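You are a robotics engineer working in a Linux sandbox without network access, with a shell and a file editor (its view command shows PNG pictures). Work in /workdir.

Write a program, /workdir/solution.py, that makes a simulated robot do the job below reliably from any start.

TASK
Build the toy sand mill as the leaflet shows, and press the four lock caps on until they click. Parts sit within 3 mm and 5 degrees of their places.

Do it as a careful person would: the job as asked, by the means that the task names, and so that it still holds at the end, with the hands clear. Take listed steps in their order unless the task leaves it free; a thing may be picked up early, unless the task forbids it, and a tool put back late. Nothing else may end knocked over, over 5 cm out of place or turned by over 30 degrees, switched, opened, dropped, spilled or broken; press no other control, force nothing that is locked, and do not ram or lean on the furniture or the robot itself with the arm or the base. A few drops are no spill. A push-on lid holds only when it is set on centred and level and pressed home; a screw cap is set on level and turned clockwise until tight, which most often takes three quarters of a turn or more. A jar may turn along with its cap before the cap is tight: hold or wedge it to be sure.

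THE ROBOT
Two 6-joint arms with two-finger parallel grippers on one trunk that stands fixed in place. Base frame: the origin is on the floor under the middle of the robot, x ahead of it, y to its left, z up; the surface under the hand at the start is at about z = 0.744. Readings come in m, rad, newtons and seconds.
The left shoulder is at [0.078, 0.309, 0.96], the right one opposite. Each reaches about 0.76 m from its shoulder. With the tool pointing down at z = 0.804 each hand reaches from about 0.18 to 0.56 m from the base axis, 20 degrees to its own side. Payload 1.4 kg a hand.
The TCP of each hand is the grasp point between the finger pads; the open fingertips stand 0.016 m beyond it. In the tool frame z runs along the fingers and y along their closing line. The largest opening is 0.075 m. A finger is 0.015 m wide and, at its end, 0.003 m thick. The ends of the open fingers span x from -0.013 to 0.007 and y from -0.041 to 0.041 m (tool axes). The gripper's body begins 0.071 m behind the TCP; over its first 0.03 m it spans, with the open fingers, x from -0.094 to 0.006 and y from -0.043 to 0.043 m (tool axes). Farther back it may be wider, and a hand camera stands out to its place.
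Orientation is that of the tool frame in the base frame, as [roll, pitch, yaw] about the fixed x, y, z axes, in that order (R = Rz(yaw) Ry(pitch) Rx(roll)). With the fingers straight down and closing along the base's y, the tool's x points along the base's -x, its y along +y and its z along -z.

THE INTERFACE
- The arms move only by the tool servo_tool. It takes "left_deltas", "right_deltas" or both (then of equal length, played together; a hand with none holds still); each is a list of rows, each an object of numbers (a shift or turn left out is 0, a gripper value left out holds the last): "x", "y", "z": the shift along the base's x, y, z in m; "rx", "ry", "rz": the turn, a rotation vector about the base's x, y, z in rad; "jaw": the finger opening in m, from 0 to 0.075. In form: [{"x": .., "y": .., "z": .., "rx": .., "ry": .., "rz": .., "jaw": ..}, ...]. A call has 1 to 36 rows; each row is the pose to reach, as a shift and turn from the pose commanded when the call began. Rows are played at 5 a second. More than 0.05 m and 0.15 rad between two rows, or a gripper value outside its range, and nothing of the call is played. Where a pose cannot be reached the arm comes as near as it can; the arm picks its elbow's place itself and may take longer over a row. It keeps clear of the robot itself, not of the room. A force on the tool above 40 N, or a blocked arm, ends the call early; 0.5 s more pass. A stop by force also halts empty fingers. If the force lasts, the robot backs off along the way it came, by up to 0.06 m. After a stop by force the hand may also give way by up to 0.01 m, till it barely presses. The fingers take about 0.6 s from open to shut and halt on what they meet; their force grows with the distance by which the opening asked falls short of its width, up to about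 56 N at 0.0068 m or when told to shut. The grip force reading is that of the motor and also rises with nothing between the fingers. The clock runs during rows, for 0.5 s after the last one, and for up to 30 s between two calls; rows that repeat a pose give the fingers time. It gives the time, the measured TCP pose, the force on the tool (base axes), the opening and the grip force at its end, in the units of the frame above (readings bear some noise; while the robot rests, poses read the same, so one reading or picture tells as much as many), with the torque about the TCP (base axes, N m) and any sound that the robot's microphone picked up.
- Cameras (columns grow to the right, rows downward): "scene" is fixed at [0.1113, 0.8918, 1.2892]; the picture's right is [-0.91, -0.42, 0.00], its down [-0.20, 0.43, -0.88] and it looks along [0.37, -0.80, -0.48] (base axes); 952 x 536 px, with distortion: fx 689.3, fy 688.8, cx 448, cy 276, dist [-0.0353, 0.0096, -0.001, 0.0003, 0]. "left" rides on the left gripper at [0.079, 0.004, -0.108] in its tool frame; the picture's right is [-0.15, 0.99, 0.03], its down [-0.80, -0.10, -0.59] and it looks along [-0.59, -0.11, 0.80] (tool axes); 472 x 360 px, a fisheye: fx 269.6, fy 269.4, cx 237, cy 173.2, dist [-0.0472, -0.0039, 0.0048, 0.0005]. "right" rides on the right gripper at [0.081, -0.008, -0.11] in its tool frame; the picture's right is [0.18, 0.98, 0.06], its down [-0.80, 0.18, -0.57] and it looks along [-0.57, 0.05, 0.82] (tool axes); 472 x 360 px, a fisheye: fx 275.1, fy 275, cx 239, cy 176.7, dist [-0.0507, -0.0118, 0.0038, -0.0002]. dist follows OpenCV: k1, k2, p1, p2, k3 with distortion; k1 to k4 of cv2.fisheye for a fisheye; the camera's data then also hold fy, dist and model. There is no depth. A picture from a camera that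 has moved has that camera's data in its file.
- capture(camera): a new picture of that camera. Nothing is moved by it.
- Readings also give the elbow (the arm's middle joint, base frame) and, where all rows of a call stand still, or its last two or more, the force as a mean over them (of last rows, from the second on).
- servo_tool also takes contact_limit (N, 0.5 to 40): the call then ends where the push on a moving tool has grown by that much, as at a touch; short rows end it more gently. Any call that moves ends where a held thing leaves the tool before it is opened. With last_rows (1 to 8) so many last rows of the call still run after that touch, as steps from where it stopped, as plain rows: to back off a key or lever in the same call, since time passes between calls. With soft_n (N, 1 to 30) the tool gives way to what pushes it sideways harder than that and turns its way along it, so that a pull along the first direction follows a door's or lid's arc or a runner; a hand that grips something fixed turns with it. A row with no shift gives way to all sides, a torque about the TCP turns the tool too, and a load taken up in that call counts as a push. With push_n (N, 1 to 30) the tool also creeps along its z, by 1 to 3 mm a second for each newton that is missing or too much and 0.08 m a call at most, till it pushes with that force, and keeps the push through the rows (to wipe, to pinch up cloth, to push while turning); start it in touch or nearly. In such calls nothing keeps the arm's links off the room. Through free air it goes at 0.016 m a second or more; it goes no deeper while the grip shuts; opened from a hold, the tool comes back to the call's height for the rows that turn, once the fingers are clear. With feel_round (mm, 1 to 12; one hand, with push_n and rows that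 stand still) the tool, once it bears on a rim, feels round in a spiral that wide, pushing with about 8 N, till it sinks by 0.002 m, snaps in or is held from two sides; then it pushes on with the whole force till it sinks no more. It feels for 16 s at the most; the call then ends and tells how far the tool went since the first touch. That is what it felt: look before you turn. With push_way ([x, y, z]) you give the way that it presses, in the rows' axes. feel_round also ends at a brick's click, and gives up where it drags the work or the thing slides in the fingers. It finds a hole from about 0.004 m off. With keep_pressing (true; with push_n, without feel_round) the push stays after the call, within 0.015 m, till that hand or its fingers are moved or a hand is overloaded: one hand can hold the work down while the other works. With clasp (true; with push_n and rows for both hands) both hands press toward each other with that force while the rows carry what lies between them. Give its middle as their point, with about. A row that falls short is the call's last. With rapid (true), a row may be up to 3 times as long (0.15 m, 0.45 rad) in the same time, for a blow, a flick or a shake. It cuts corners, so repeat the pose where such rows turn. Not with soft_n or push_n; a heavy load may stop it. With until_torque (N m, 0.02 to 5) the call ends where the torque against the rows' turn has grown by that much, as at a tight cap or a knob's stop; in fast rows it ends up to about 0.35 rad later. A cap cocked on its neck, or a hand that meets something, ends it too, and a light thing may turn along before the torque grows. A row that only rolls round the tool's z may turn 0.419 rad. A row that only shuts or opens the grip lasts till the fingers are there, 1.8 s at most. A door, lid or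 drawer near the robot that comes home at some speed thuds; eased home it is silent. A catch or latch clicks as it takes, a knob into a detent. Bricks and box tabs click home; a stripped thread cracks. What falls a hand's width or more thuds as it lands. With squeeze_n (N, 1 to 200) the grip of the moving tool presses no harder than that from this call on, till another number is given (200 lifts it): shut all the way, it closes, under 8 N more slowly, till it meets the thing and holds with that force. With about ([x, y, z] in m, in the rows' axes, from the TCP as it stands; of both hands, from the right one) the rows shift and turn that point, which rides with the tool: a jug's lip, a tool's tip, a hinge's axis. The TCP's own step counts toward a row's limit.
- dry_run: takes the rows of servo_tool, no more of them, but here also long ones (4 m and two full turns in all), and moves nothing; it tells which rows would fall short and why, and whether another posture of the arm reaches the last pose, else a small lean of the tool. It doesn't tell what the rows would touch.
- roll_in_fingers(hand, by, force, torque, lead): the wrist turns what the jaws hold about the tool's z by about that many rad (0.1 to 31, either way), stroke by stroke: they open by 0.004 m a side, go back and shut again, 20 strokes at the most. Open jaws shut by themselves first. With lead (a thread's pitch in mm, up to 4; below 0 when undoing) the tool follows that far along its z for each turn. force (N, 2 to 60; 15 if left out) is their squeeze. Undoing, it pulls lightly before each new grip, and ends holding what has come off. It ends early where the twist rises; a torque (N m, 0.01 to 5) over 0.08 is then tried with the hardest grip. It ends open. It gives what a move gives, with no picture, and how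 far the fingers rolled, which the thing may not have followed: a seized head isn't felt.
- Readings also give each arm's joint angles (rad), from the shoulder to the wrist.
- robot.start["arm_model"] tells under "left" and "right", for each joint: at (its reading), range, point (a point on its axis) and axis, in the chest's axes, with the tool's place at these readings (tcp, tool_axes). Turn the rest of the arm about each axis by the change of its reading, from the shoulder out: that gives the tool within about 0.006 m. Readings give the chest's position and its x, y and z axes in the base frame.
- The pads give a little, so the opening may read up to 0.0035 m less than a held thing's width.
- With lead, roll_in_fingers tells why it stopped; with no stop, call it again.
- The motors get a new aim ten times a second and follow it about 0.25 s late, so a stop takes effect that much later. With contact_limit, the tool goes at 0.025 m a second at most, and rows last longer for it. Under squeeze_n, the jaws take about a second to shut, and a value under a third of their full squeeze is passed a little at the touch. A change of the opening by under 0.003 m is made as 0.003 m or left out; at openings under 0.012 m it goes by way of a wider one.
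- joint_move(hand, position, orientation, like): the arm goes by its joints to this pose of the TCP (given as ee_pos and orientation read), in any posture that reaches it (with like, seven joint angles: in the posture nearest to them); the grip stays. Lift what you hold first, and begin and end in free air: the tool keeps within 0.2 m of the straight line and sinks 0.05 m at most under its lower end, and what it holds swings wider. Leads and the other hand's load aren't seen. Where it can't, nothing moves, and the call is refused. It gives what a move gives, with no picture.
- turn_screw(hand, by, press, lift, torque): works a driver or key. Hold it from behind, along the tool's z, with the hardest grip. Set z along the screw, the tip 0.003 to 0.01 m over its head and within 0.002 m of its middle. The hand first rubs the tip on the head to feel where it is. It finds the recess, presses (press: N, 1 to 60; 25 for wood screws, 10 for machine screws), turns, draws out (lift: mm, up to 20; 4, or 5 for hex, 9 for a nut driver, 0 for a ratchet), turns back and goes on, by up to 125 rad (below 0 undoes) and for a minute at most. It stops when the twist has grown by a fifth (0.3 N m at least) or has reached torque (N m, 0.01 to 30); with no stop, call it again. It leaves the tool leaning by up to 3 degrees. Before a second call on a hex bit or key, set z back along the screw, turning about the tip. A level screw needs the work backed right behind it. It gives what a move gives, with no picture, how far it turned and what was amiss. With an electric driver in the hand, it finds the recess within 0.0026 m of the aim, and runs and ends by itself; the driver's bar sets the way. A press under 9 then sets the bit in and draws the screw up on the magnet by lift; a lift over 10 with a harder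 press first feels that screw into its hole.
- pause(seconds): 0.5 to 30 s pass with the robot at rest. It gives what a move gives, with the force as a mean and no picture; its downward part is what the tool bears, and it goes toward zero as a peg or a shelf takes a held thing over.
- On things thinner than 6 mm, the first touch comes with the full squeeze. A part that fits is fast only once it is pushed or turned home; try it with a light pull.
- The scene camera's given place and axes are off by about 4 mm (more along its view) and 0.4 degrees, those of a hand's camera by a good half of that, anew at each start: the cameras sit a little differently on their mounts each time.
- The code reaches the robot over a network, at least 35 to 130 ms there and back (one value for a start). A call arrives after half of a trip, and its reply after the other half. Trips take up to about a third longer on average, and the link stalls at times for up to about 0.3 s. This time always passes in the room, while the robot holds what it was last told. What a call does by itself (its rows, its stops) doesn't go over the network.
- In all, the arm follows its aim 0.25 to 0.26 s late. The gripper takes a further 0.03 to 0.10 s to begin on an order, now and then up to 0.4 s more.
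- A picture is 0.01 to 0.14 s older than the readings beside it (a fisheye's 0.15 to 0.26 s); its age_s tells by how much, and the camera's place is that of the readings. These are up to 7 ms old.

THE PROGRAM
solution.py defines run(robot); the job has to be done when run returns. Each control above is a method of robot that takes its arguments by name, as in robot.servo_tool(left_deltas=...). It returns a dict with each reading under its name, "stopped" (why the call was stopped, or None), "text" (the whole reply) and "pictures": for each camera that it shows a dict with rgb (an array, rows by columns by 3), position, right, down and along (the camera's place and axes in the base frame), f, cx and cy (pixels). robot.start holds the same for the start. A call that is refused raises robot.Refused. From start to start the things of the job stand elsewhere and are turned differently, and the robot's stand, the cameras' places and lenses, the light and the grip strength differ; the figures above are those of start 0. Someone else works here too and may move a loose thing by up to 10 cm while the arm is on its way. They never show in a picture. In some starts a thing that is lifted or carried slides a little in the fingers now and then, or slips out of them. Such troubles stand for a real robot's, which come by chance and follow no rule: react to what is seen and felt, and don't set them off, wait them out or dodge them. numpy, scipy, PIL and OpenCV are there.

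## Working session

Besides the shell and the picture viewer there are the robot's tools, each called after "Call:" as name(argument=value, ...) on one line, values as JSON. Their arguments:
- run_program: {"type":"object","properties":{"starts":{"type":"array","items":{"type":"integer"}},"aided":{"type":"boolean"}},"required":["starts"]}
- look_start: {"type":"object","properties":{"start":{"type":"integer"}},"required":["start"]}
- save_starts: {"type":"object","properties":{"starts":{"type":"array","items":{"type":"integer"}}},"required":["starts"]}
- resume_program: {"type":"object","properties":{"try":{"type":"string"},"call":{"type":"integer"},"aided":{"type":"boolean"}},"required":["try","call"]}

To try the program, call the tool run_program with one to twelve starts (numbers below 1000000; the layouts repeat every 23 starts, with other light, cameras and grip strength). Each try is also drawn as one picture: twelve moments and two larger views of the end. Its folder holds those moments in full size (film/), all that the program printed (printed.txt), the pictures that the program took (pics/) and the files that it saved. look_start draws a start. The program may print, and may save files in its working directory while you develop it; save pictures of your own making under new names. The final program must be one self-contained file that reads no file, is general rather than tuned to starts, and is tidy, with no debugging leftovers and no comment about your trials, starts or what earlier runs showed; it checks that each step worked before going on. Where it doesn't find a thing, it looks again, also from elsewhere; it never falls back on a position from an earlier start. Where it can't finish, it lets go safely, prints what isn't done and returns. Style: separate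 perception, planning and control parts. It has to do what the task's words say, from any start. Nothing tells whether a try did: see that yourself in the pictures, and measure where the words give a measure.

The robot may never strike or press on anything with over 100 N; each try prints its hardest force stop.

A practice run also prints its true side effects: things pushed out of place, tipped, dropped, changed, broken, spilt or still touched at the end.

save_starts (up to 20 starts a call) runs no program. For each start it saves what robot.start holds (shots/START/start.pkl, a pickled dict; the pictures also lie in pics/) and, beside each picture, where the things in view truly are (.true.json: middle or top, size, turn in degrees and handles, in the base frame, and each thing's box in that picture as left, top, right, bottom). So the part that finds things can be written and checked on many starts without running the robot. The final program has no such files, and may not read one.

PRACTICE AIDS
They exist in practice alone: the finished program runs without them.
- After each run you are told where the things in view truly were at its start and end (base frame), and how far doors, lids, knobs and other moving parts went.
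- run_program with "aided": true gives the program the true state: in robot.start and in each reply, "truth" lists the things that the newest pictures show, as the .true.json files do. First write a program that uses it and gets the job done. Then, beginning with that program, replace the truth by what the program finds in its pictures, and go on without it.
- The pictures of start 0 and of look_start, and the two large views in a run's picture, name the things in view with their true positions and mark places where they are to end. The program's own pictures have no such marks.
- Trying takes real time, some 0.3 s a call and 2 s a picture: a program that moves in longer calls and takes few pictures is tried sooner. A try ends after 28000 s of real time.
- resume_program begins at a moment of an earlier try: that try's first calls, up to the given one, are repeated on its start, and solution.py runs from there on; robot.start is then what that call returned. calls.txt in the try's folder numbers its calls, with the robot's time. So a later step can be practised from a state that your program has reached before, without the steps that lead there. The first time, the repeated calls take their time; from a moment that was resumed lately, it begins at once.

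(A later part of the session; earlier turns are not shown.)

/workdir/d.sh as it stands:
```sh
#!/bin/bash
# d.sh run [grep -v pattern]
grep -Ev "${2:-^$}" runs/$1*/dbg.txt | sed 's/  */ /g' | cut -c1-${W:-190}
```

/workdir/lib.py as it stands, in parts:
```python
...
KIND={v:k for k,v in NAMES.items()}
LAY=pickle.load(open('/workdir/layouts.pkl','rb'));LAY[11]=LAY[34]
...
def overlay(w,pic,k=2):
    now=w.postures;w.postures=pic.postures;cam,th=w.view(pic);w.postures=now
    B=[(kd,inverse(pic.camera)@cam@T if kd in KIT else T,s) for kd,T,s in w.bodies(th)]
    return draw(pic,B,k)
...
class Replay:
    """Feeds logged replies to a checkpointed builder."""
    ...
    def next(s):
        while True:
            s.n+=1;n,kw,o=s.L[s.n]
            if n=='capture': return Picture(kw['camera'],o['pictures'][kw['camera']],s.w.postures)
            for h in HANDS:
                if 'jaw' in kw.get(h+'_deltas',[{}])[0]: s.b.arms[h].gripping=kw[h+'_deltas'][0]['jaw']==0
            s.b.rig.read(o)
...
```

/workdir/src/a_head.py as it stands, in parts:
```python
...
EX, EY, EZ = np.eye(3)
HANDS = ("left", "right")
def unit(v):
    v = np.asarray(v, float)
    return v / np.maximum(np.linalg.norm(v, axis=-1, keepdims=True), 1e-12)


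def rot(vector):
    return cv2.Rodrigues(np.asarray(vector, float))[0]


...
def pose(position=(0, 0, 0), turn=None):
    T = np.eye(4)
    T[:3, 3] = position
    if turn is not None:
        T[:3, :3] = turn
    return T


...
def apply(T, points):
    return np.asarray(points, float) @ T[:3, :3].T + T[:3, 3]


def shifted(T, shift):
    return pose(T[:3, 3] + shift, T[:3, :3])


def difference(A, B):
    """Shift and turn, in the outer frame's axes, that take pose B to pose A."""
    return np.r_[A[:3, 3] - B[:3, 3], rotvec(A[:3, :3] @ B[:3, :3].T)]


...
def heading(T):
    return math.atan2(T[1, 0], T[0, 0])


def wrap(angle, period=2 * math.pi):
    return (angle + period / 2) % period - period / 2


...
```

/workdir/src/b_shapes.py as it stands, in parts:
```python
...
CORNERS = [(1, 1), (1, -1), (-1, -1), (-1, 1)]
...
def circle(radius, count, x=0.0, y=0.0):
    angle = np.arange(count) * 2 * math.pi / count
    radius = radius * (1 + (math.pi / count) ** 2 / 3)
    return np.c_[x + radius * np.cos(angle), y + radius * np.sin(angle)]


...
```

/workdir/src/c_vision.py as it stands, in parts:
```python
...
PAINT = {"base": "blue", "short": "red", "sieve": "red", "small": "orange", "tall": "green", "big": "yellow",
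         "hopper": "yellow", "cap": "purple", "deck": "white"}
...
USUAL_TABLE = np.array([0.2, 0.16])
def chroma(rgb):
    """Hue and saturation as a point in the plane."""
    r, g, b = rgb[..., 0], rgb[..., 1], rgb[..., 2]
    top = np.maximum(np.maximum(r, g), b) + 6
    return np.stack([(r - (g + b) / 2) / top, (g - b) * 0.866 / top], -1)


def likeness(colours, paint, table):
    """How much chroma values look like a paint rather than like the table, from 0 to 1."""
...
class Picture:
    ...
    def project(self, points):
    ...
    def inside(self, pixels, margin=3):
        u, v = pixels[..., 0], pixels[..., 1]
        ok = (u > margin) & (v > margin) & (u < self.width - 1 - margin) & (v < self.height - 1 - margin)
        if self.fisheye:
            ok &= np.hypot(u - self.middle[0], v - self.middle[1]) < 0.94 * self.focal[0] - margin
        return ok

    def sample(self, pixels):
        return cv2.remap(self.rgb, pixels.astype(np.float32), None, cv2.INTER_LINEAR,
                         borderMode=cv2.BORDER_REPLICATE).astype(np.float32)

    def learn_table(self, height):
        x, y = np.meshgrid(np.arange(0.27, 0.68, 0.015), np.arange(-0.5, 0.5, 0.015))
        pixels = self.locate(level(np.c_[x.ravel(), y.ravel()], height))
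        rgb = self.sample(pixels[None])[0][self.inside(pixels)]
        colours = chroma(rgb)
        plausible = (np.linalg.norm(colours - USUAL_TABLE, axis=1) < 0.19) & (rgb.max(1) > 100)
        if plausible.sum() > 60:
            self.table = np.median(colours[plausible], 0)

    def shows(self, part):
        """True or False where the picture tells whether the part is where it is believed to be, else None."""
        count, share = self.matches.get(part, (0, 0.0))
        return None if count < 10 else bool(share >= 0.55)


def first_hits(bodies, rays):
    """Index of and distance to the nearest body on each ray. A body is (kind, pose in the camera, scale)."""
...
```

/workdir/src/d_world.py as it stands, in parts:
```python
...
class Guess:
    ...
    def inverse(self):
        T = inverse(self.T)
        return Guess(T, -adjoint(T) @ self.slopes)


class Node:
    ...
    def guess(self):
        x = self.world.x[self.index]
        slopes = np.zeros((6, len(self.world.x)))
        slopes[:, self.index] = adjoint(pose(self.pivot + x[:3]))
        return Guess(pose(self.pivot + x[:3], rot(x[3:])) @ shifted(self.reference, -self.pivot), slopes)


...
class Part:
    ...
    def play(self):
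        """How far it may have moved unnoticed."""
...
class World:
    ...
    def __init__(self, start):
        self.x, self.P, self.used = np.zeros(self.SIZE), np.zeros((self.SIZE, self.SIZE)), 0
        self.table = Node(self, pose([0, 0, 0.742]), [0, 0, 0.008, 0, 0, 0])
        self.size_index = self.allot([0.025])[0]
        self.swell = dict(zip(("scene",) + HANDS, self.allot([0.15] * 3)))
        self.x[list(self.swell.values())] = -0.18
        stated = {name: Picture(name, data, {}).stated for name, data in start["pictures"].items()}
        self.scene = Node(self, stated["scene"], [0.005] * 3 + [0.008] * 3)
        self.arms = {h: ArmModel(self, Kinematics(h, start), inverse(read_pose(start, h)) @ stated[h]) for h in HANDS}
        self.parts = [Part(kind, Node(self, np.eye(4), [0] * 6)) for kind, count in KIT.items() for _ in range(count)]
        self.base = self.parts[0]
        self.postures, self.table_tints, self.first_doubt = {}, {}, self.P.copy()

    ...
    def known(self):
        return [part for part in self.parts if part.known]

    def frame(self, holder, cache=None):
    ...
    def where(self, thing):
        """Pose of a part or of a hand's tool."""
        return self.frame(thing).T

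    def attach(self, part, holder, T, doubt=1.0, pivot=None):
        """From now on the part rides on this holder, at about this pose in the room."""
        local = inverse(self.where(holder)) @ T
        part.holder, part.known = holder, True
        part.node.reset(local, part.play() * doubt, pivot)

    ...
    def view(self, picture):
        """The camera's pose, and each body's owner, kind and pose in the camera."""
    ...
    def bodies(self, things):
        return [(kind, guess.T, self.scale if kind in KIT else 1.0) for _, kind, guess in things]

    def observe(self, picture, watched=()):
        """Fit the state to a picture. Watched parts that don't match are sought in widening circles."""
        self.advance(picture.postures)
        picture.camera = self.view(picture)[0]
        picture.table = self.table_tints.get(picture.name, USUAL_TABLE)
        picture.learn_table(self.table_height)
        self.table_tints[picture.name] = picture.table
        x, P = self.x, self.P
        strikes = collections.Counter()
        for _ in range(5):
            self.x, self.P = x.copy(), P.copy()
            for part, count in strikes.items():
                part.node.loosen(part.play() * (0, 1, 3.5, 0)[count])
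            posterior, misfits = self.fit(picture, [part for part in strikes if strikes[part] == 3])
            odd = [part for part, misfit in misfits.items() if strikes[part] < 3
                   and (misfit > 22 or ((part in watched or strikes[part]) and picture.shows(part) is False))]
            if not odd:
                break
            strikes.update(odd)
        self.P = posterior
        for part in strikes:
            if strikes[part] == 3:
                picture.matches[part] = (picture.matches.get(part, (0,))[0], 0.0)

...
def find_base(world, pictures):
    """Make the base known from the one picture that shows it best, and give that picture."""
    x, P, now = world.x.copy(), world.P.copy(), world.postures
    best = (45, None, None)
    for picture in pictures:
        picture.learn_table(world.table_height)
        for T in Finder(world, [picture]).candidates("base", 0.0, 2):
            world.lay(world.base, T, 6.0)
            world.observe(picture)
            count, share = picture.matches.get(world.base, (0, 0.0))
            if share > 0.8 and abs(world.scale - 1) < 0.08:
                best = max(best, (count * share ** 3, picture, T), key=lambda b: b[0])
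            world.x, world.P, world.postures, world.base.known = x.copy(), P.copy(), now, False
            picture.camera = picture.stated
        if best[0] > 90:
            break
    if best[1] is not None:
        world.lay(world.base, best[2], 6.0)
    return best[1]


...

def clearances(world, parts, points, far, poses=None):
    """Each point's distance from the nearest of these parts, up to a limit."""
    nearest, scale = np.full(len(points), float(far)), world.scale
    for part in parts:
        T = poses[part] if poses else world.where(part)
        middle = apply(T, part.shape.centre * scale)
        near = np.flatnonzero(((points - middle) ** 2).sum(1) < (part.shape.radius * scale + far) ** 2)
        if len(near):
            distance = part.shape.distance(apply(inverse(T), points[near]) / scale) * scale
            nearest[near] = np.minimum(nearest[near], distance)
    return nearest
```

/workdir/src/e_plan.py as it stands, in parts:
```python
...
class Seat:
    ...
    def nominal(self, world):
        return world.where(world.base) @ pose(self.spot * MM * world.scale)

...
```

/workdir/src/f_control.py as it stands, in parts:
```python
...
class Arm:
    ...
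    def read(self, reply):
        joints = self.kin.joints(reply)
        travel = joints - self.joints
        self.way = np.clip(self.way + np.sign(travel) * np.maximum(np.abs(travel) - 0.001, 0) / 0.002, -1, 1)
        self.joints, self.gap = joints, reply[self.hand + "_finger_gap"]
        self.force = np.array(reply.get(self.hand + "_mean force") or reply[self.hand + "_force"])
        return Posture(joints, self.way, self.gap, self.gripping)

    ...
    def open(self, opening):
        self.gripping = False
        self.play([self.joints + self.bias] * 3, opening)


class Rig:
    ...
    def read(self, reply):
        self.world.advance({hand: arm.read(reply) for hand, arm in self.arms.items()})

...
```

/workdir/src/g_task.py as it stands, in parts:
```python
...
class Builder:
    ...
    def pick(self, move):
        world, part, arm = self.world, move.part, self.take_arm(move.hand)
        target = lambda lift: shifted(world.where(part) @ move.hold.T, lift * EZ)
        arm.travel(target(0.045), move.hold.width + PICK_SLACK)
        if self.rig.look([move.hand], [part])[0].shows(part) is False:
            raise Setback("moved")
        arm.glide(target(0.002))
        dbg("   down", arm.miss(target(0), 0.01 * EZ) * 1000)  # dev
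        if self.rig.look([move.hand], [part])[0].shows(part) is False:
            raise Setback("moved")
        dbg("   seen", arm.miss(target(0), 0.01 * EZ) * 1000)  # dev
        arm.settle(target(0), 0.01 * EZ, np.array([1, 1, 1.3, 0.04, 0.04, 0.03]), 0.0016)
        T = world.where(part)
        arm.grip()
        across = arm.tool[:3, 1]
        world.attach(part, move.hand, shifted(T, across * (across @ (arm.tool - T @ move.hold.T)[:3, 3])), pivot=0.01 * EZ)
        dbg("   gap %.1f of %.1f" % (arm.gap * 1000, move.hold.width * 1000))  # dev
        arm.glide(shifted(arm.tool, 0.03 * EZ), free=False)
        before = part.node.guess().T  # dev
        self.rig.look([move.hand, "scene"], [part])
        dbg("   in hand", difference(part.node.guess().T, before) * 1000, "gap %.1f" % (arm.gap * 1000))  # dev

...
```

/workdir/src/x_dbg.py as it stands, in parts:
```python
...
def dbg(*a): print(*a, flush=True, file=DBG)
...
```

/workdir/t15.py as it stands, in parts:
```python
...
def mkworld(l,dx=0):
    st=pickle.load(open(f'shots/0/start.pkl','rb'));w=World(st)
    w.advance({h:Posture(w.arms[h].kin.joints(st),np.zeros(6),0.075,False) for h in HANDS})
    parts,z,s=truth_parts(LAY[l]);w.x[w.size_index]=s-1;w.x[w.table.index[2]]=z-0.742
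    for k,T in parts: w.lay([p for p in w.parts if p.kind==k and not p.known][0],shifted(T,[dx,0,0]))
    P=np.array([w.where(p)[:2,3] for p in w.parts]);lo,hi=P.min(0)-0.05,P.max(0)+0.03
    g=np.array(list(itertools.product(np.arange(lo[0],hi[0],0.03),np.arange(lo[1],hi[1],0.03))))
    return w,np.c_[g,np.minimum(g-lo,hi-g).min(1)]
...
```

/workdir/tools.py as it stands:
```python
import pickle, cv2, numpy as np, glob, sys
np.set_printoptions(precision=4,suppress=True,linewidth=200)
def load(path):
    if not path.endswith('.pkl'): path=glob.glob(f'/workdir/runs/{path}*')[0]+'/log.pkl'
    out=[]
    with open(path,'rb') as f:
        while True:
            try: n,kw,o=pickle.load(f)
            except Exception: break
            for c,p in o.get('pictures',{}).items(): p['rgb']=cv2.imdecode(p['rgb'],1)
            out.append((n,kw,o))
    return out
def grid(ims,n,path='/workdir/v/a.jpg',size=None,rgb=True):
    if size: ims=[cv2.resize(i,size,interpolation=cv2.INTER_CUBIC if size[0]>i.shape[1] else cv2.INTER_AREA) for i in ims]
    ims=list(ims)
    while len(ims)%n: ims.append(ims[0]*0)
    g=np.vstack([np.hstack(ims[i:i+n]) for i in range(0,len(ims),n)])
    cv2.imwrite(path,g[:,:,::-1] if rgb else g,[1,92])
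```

```bash
cd /workdir && cat > t18.py <<'EOF'
from t15 import *
import matplotlib
EOF
python3 t18.py 2>&1 | tail -1; cat > t18.py <<'EOF'
from t15 import *
ims=[]
for l in map(int,sys.argv[1:]):
    w,spots=mkworld(l);im=np.full((700,1100,3),235,np.uint8);px=lambda p:(int(550-p[1]*800),int(690-p[0]*800))
    col={'blue':(40,80,220),'red':(220,30,30),'orange':(250,130,0),'green':(30,160,30),'yellow':(220,200,0),'purple':(140,40,200),'white':(150,150,150)}
    for p in w.parts:
        for u in apply(w.where(p),p.shape.skin): cv2.circle(im,px(u),1,col[PAINT[p.kind]],-1)
        T=w.where(p);d=[(np.linalg.norm((T[:3,3]-w.arms[h].kin.origin)[:2]),h) for h in HANDS];r,h=min(d);v=T[:3,3]-w.arms[h].kin.origin
        if r>0.54: print(l,p.kind,h,'r %.3f'%r,T[:2,3],'yaw rel %.0f'%np.degrees(wrap(heading(T)-np.arctan2(v[1],v[0]),np.pi)),'table',round(w.table_height,3))
    for t in LAY[l]:
        if t['name'] not in KIND:
            c=t['centre'];s=t['size'];R=rot(EZ*np.radians(t['yaw']));P=[np.array(c)+R@[a*s[0]/2,b*s[1]/2,0] for a,b in CORNERS]
            cv2.polylines(im,[np.array([px(p) for p in P])],True,(0,0,0),1);cv2.putText(im,t['name'],px(c),0,0.5,(0,0,0))
    for h in HANDS:
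        o=w.arms[h].kin.origin;cv2.circle(im,px(o),5,(0,0,0),-1)
        for r in (0.55,0.65): cv2.circle(im,px(o),int(r*800),(120,120,120),1)
    cv2.putText(im,str(l),(10,30),0,1,(0,0,0),2);ims.append(im)
grid(ims,2,size=(880,560))
EOF
python3 t18.py 8 11 16 17 1 19
```

```text
ModuleNotFoundError: No module named 'matplotlib'
8 short left r 0.588 [0.636 0.181] yaw rel -68 table 0.742
8 sieve right r 0.641 [ 0.697 -0.37 ] yaw rel 84 table 0.742
8 big right r 0.689 [ 0.745 -0.225] yaw rel -43 table 0.742
8 small left r 0.659 [0.649 0.004] yaw rel -59 table 0.742
11 tall right r 0.617 [ 0.657 -0.144] yaw rel 38 table 0.735
11 short right r 0.656 [ 0.703 -0.172] yaw rel 46 table 0.735
11 short right r 0.758 [ 0.816 -0.24 ] yaw rel 60 table 0.735
11 big right r 0.732 [ 0.743 -0.038] yaw rel -10 table 0.735
11 small right r 0.548 [ 0.407 -0.724] yaw rel 80 table 0.735
16 base right r 0.601 [ 0.59  -0.016] yaw rel 38 table 0.731
16 hopper right r 0.567 [ 0.627 -0.297] yaw rel -18 table 0.731
16 deck right r 0.733 [ 0.786 -0.198] yaw rel -80 table 0.731
16 cap right r 0.574 [ 0.622 -0.181] yaw rel 18 table 0.731
17 tall left r 0.563 [0.623 0.317] yaw rel -50 table 0.748
17 short left r 0.611 [0.65  0.143] yaw rel 12 table 0.748
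17 short left r 0.580 [0.632 0.206] yaw rel 21 table 0.748
17 hopper right r 0.593 [ 0.649 -0.235] yaw rel -1 table 0.748
17 deck left r 0.672 [0.666 0.009] yaw rel -17 table 0.748
17 cap right r 0.723 [ 0.759 -0.116] yaw rel -32 table 0.748
1 short left r 0.545 [0.581 0.14 ] yaw rel -80 table 0.738
1 hopper right r 0.681 [ 0.713 -0.493] yaw rel -89 table 0.738
1 big right r 0.604 [ 0.64 -0.13] yaw rel 56 table 0.738
1 small left r 0.642 [0.702 0.321] yaw rel -68 table 0.738
19 tall left r 0.541 [0.596 0.372] yaw rel -57 table 0.749
19 short left r 0.580 [0.625 0.17 ] yaw rel -63 table 0.749
19 hopper right r 0.606 [ 0.659 -0.211] yaw rel 71 table 0.749
19 small left r 0.648 [0.707 0.337] yaw rel -69 table 0.749
19 cap right r 0.573 [ 0.587 -0.074] yaw rel 43 table 0.749
```

View /workdir/v/a.jpg

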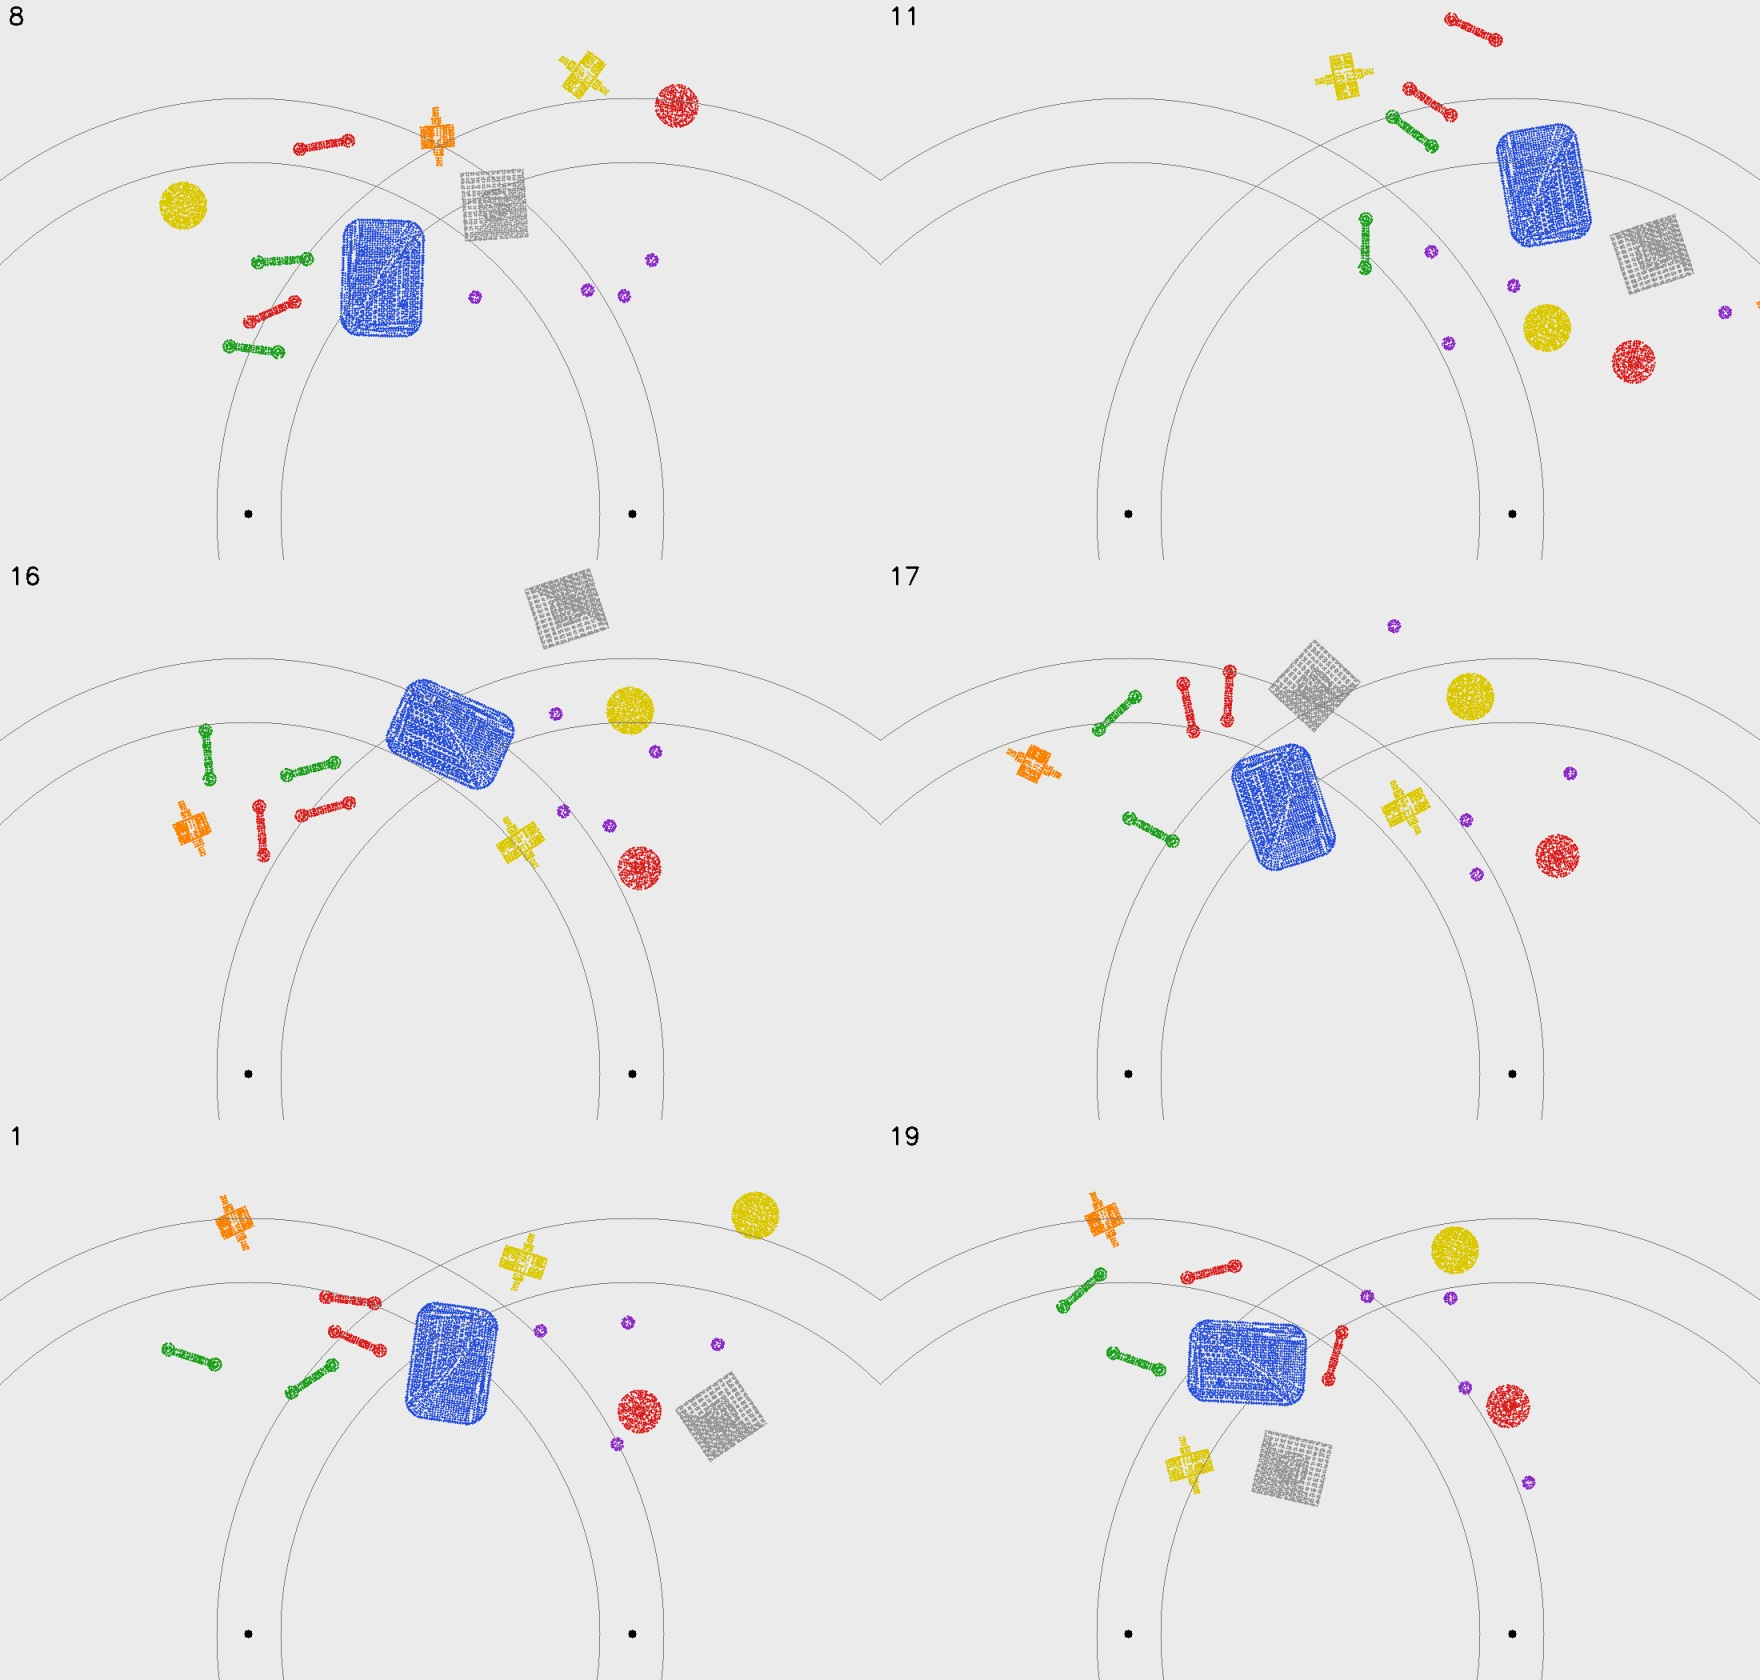

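```bash
cd /workdir && (./d.sh 008_start6 'pic |push|TRUTH|RESULT|gap' | head -90; ./d.sh 008_start3 'pic |push|TRUTH|RESULT|gap' | head -40) | cut -c1-70 | paste - - | column -t -s$'\t'
```

```text
bash: column: command not found
```

```bash
cd /workdir && (./d.sh 008_start6 'pic |push|TRUTH|RESULT|gap' | head -76; ./d.sh 008_start3 'pic |push|TRUTH|RESULT|gap' | head -24) | cut -c1-60 | paste - - 
```

```text
missing [] scale 1.0200	MOVE short left tilt 20 width 10 final cost 0.2 [526.6 269. 
 down [ 1.2 -0.1 -0.8 -2.5 -5.6 4.4]	 seen [ 0.1 0. -1.2 -2.5 -2.7 4.9]
 down [ 1.3 -2.2 -0. -6.5 -7.5 -2.2]	 seen [ 1.5 -1.9 0.2 -6.4 -9.1 -1.8]
 settle [-0.3 0.2 -0.5 0.9 -2.6 -7.4]	 in [ 0.5 -0.1 -0.9 -11. -16. -4.9] [-1.9 1.4 2. ]
 seen [ 0.5 -0.6 -0.5 -11.1 -15.2 -6. ]	MOVE short left tilt 10 width 10 final cost 0.4 [440.9 327.9
 down [ 1.8 0.3 -1.6 0.3 -3.6 3.5]	 seen [ 0.6 0.5 -1.7 -1.6 -0.9 4.6]
 settle [-0.2 0.7 1.2 -0.6 -1.1 4.1]	 settle [ 0.1 0.8 0.2 -1.1 -1.6 17.8]
 down [ 0.1 0.4 0.3 -0.1 -0.4 -1.2]	 seen [ 0.1 0.3 0.1 -0.2 -0.2 0.2]
 in [ -0.1 -0.1 -0.8 -7.1 -10.6 4.2] [-1. 1.2 1.1]	 seen [ -0.1 -0.1 -0.7 -5.3 -10.5 4.4]
MOVE big left tilt 10 width 33 final cost 1.3 [229.8 437. 78	 down [ 0.5 0.1 -2. 3.1 1.6 0.5]
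 seen [ 0.6 0.1 -1.8 6.1 0.5 0.5]	 settle [ 1. 0.5 0. 10.6 -2.9 -2.1]
 down [ 0.6 -0.9 0.5 1.3 -4.5 -1.2]	 seen [ 0.3 -0.6 0.4 2.5 -3.4 -0.1]
 in [ 0.3 -0. -0.8 -7.2 -17.6 -3.5] [-2.9 2.2 1.5]	 seen [ 0. -0.6 -0.8 -8.7 -17.4 -2.6]
MOVE tall left tilt 20 width 10 final cost 0.1 [566.6 416.4 	 down [ 1.2 -1.3 -0.3 -1.1 -4.3 -1.6]
 seen [ 0.8 -1.5 -0.1 -0.8 -3.3 -2. ]	 settle [ 0.2 -1.8 -1.2 0.3 -0.2 -3.6]
 settle [ 0.2 -1.3 -1.2 4.8 -0. 4.5]	 settle [ 0.2 -0.9 -1.1 8.7 0.4 3.7]
 settle [ 0.1 -0.4 -1.1 12.2 1.1 4.7]	 down [ 0.9 -1.1 -0.6 -2.4 1.6 -4.6]
 seen [ 1.4 -1. 0.2 -3.8 -0.3 -2.6]	 settle [-0.5 0.8 -0.8 1.3 7.6 0.1]
 settle [-0.3 0.7 0.2 0.2 5.4 -0.3]	 in [ -0.2 -0.4 -2.3 -18. -10.7 5.2] [-0.9 0. 0.5]
 seen [ -0.3 -0.6 -1. -18.1 -9.6 4.5]	MOVE tall left tilt 20 width 10 final cost 0.3 [379.9 269.6 
 down [ 1. -0.9 -1.3 -1.4 -6. -1.6]	 seen [ 0.9 -0.5 -1.2 -1.1 -5.9 -1.6]
 settle [-1.4 -0.2 -0.6 -0.9 2.2 -0.6]	 settle [-1.2 -0. -1. -0.9 2. -0.3]
 settle [-0.8 0. -0.6 -0.5 -0.3 -4.9]	 down [ 1.9 0.4 -0.6 -2.1 -5.7 2.1]
 seen [ 1.5 0. -0.5 -3.6 -6.1 0.9]	 settle [ 0.5 0.3 -1.8 -4.1 0.3 12.1]
 settle [ 0.5 -0.1 -1.1 -5.8 0.9 18.6]	 settle [ 0.4 -0.3 -0.9 -5.3 -0.1 17.2]
 settle [ 0.5 -0.4 -0.9 -5.3 -0.4 14.5]	 in [ 0.1 0.4 -1.4 -15.3 -18.7 6.1] [-0.9 1.7 -0.3]
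 seen [ -0.3 0.6 -0.8 -14.2 -16.2 5.6]	MOVE small left tilt 20 width 33 final cost 2.3 [246.7 325.6
 down [ 0.8 -0. -3.1 3. -0.4 0.9]	 seen [ 1. -0.3 -3. 2.4 -0. -0.9]
 settle [ 0.8 -0.3 -0.1 3.5 -5.1 -1.8]	 down [-1.8 -1.8 -0. -3.4 -4.6 -6.1]
 seen [-2.1 -1.9 -0.1 -2.7 -4.4 -6.8]	 settle [-1.9 -1.6 -0.1 0.5 -4.9 -7.4]
 settle [ -0.6 -0.3 0.8 5.9 -12. -4.7]	 in [ 0.3 -0.9 -8.3 11.7 -3.5 -6.1] [1. 0.3 8.2]
 seen [ 1.3 0.4 -9.1 15.6 -5. 0.5]	MOVE deck left tilt 30 width 45 final cost 0.7 [554.6 4.7 75
 down [ 0.6 1.6 -0.6 1. -0.9 6.5]	 seen [ 1.2 1.2 -1.4 1.9 -2. 5.8]
 settle [ 0.3 -0.8 -0.2 19.3 -12.7 2.5]	 down [ 0. -0.4 -1.1 -7. 0.4 4.8]
 seen [ 0.2 -0.5 -0.4 -7.3 -0.5 3.7]	 in [ -7. 4.5 -13.6 22.4 43.8 1.6] [0.9 0. 8. ]
 seen [ -8. 5.1 -14.6 21.6 48.9 2.5]	MOVE cap left tilt 20 width 18 final cost 0.9 [247.2 -84.7 7
 down [ 0.3 1.2 -1.1 2.6 3.2 4.9]	 seen [-0.4 1. -1.4 2.9 3.5 14.4]
 settle [ 0.2 1. 0.4 2. 1.2 12.5]	 down [-2.9 -1.5 -3.6 1.2 10. -7.3]
missing [] scale 1.0229	MOVE short left tilt 20 width 10 final cost 0.2 [601.3 212.2
 down [ 1.3 1.1 0.7 -4.8 -14.9 3.8]	 seen [ 1.2 1.2 0.4 -6.1 -13.7 3.1]
 settle [-1.1 0.3 -1.1 -8.5 -3.5 -1.4]	 settle [ 2.4 -0.2 -0.6 -9.4 -18.1 -0.4]
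 settle [ 1.3 0.3 -0.7 -8.4 -14. -1.4]	 settle [-0.2 0.6 -1. -8. -7.9 -0.2]
 down [ 1.5 -1.8 1.9 -6.6 -7.5 2.2]	 seen [ 2.2 -0.9 2.1 -7. -9. 4.6]
 settle [ 1.7 -0.5 1.7 -6. -4.1 11.3]	 settle [ 1.7 -0.4 1.6 -5.8 -4. 12.5]
 settle [-0. 0.7 -1.9 -1.4 5.7 18. ]	 settle [ 0.5 -0.5 -1.2 -7.5 3.4 3.9]
 in [ 0.8 -0.4 -0.7 -12.5 -11.6 -4.3] [-2.2 2. 1.9]	 seen [ 0.2 -0.2 -0.5 -6.5 -10.2 -4. ]
MOVE short left tilt 20 width 19 final cost 2.6 [478.9 259.1	 down [-0.3 1.2 -4.1 3.6 5.5 -4.3]
 seen [-0.5 1.4 -3.8 2.2 6.3 -2.8]	 settle [-0.7 0.3 -3.7 -3.1 8.2 10.4]
 settle [-0.8 -0. -3.6 -3.2 8.2 10.5]	 settle [-0.6 -0.2 -3.4 -3. 8. 8.5]
 settle [-3.7 0.9 -3.4 -0.7 19.2 3.9]	 down [ 0.9 -2.2 1.4 -4.2 -5.2 -0.9]
```

```bash
cd /workdir && git init -q 2>/dev/null; mkdir -p bak && cp -r src bak/src_008 && python3 - <<'EOF'
import re
def sub(path,a,b,n=1):
    s=open(path).read();assert s.count(a)>=1,(path,a);s=s.replace(a,b) if n==0 else s.replace(a,b,n);open(path,'w').write(s)
# --- vision
sub('src/c_vision.py','''    def learn_table(self, height):
''','''    def table_tint(self, height):
        """The chroma of the table top, or None if too little of it shows."""
''')
sub('src/c_vision.py','''        if plausible.sum() > 60:
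            self.table = np.median(colours[plausible], 0)

    def shows(self, part):
        """True or False where the picture tells whether the part is where it is believed to be, else None."""
        count, share = self.matches.get(part, (0, 0.0))
        return None if count < 10 else bool(share >= 0.55)
''','''        return np.median(colours[plausible], 0) if plausible.sum() > 60 else None


def shown(pictures, part):
    """True or False where pictures tell whether a part is where it is believed to be, else None."""
    counts, shares = np.array([picture.matches.get(part, (0, 0.0)) for picture in pictures]).T
    return None if counts.sum() < 10 else bool(counts @ shares >= 0.55 * counts.sum())
''')
# --- world
sub('src/d_world.py','''        self.postures, self.table_tints, self.first_doubt = {}, {}, self.P.copy()''','''        self.postures, self.tints, self.first_doubt = {}, {name: [] for name in stated}, self.P.copy()''')
sub('src/d_world.py','''        return [part for part in self.parts if part.known]
''','''        return [part for part in self.parts if part.known and (part.holder is not self.base or self.base.known)]

    def held(self, hand):
        return next((part for part in self.known() if part.holder == hand), None)
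''')
sub('src/d_world.py','''    def observe(self, picture, watched=()):''','''    def learn_table(self, picture):
        tint, tints = picture.table_tint(self.table_height), self.tints[picture.name]
        if tint is not None:
            tints.append(tint)
        picture.table = np.median(tints or [USUAL_TABLE], 0)

    def observe(self, picture, watched=()):''')
sub('src/d_world.py','''        picture.table = self.table_tints.get(picture.name, USUAL_TABLE)
        picture.learn_table(self.table_height)
        self.table_tints[picture.name] = picture.table
''','''        self.learn_table(picture)
''')
sub('src/d_world.py','picture.shows(part) is False','shown([picture], part) is False')
sub('src/d_world.py','''        picture.learn_table(world.table_height)
        for T in Finder''','''        world.learn_table(picture)
    for picture in pictures:
        for T in Finder''')
sub('src/d_world.py','''def clearances(world, parts, points, far, poses=None):''','''def regain(world, part, pictures):
    """Move a part's believed pose to where, some way around, its silhouette covers its colour best."""
    rng, shape, scale = np.random.default_rng(0), part.shape, world.scale
    local, holder, paint = part.node.guess().T, world.where(part.holder), PAINT[part.kind]
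    centre, views = apply(local, shape.centre * scale), []
    for picture in pictures:
        camera, things = world.view(picture)
        others = [body for thing, body in zip(things, world.bodies(things)) if thing[0] is not part]
        eye = inverse(camera) @ holder
        rays = unit(apply(eye, centre + (shape.radius + 0.015) * rng.uniform(-1, 1, (900, 3))))
        rays = rays[picture.inside(picture.project(rays))]
        if len(rays):
            which, depth = first_hits(others, rays)
            gain = likeness(chroma(picture.sample(picture.project(rays)[None])[0]), paint, picture.table) - 0.5
            explained = np.array([PAINT.get(body[0]) == paint for body in others] + [False])[which]
            views.append((eye, rays, depth, np.where(explained, np.minimum(gain, 0), gain)))

    def varied(step):
        step = step * part.play()
        return pose(centre + step[:3], rot(step[3:])) @ shifted(local, -centre)

    def loss(step):
        T = varied(step)
        return 0.01 * step @ step - sum(gain[first_hits([(part.kind, eye @ T, scale)], rays)[1] < depth].sum()
                                        for eye, rays, depth, gain in views)

    steps = rng.normal(0, 9, (80, 6))
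    for _ in range(12):
        best = np.array(sorted(steps, key=loss)[:12])
        steps = np.vstack([best[:3], rng.multivariate_normal(best.mean(0), 1.4 * np.cov(best.T) + 0.1 * np.eye(6), 45)])
    world.attach(part, part.holder, holder @ varied(steps[0]), 1.5)


def track(world, pictures, parts):
    """Follow parts through pictures of one moment. Gives those that are neither where they were nor near there."""
    def observe():
        for picture in pictures:
            world.observe(picture, parts)

    observe()
    for part in sorted(parts, key=lambda part: part is not world.base):
        if shown(pictures, part) is False:
            dbg("      regain", part.kind)  # dev
            before = world.x.copy(), world.P.copy(), part.node.reference, part.node.pivot
            regain(world, part, pictures)
            observe()
            if not shown(pictures, part):
                world.x, world.P, part.node.reference, part.node.pivot = before
                yield part


def clearances(world, parts, points, far):''')
sub('src/d_world.py','''        T = poses[part] if poses else world.where(part)
''','''        T = world.where(part)
''')
EOF
cat > t19.py <<'EOF'
from lib import *
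# hopper in hand, tipped
R=Replay('008_start6',349);w=R.w;b=R.b;w.tints={k:[v] for k,v in Replay('008_start6',25).w.table_tints.items()}
part=R.part('hopper')[0];arm=b.arms['left']
ims=[]
def look(n):
    P=[R.next() for _ in range(n)];t=time.time();lost=list(track(w,P,[part]))
    print(R.n,[p.matches.get(part) for p in P],lost,np.degrees(np.arccos(w.where(part)[2,2])),time.time()-t)
    ims.append(overlay(w,P[0]))
look(1);look(1)
T=w.where(part)
while True:
    n,kw,o=R.L[R.n+1]
    R.n+=1;b.rig.read(o)
    if kw.get('left_deltas',[{}])[0].get('jaw')==0: arm.gripping=True;b.rig.read(o);break
w.attach(part,'left',T,pivot=0.01*EZ)
look(2);look(2);look(2);look(2)
grid(ims,3,size=(700,534))
EOF
python3 t19.py
```

```text
354 [(108, np.float64(0.9042418880066372))] [] 0.2176665269262436 0.05782628059387207
356 [(117, np.float64(0.7744069450435948))] [] 0.20537701858701043 0.05018758773803711
362 [(117, np.float64(0.7773845563032509)), (47, np.float64(0.9787234042553191))] [] 11.212717980364225 0.21540546417236328
365 [(117, np.float64(0.7094017094017094)), (44, np.float64(0.9374884378008033))] [] 8.092322524913016 0.16078686714172363
368 [(117, np.float64(0.7347022502438211)), (44, np.float64(0.866713661999594))] [] 7.464742844366799 0.16010665893554688
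374 [(119, np.float64(0.7389278407297954)), (45, np.float64(0.8388345580013749))] [] 3.514185097776029 0.27350664138793945
```

View /workdir/v/a.jpg

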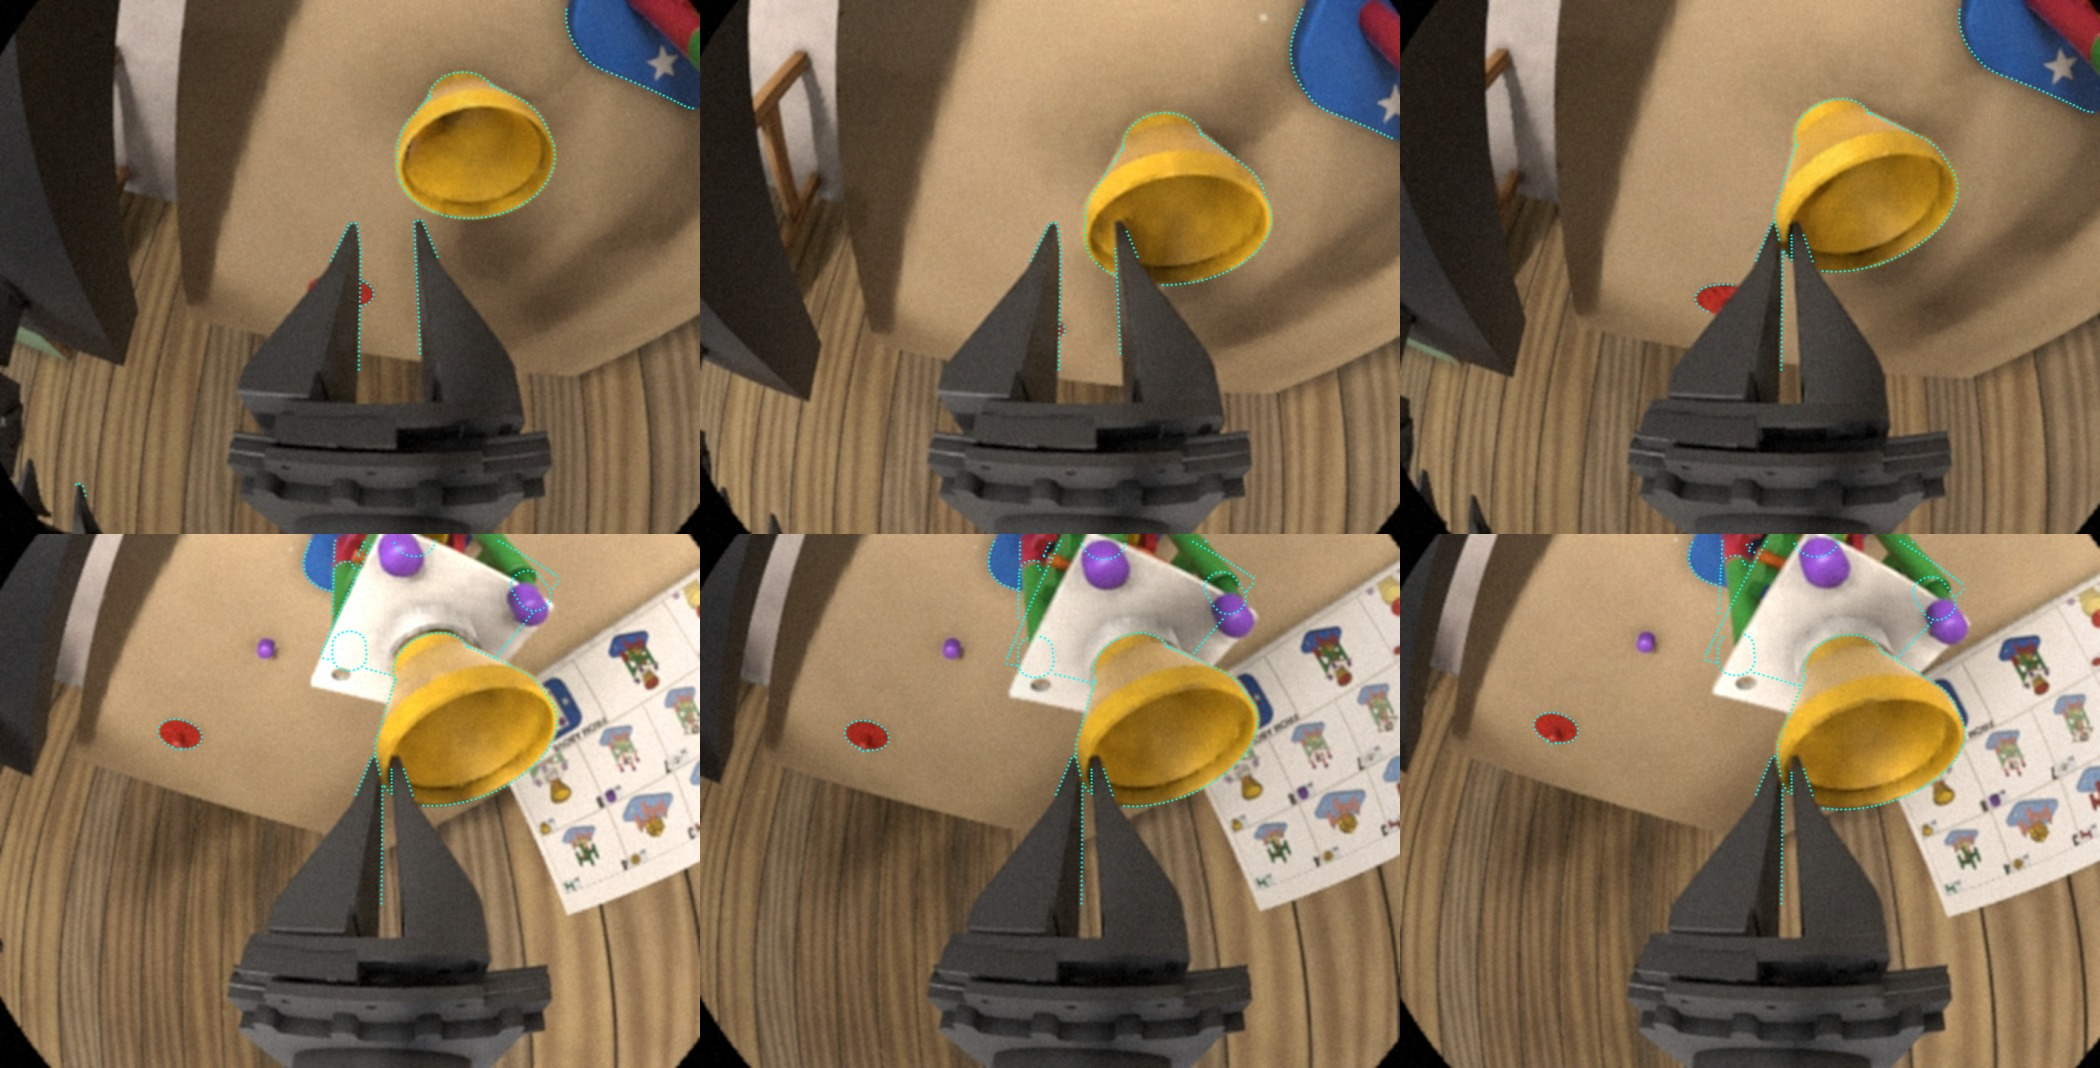

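```bash
cd /workdir && cat > t20.py <<'EOF'
from lib import *
ims=[]
for call,kind in ((192,'small'),(217,'deck'),(253,'cap'),(393,'hopper')):
    R=Replay('008_start6',call);w=R.w;b=R.b;w.tints={k:[v] for k,v in Replay('008_start6',25).w.table_tints.items()}
    seat=[s for s in b.seats if s.kind==kind][0];part=seat.part
    R.n-=2
    P=[R.next() for _ in range(2)]
    w.attach(part,w.base,seat.nominal(w));t=time.time();lost=list(track(w,P,[R.part('deck')[0]]*(kind in('cap','hopper'))+[part]))
    print(kind,R.n,[p.matches.get(part) for p in P],lost,difference(w.where(part),seat.nominal(w))*1000,time.time()-t)
    ims.append(overlay(w,P[0]))
grid(ims,2,size=(700,534))
EOF
python3 t20.py
```

```text
small 192 [(114, np.float64(0.6754385964912281)), (43, np.float64(0.6046511627906976))] [] [ -0.3  -0.5   4.4 -22.8  46.   25.3] 0.2253870964050293
      regain deck
deck 217 [(203, np.float64(0.9897920130117382)), (69, np.float64(0.9825581518185971))] [] [ 7.9 -7.6 14.7 -3.4 -0.1  0.9] 1.1433143615722656
      regain deck
      regain cap
cap 253 [(33, np.float64(0.9696969696969697)), (11, np.float64(1.0))] [] [ 3.5 -0.6 14.8 13.3 -5.2 12.3] 1.9616904258728027
      regain hopper
hopper 393 [(102, np.float64(0.7650437389714011)), (47, np.float64(0.8929280252974592))] [] [ -0.4  -9.   18.7  27.7 308.8  29.3] 1.2394979000091553
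```

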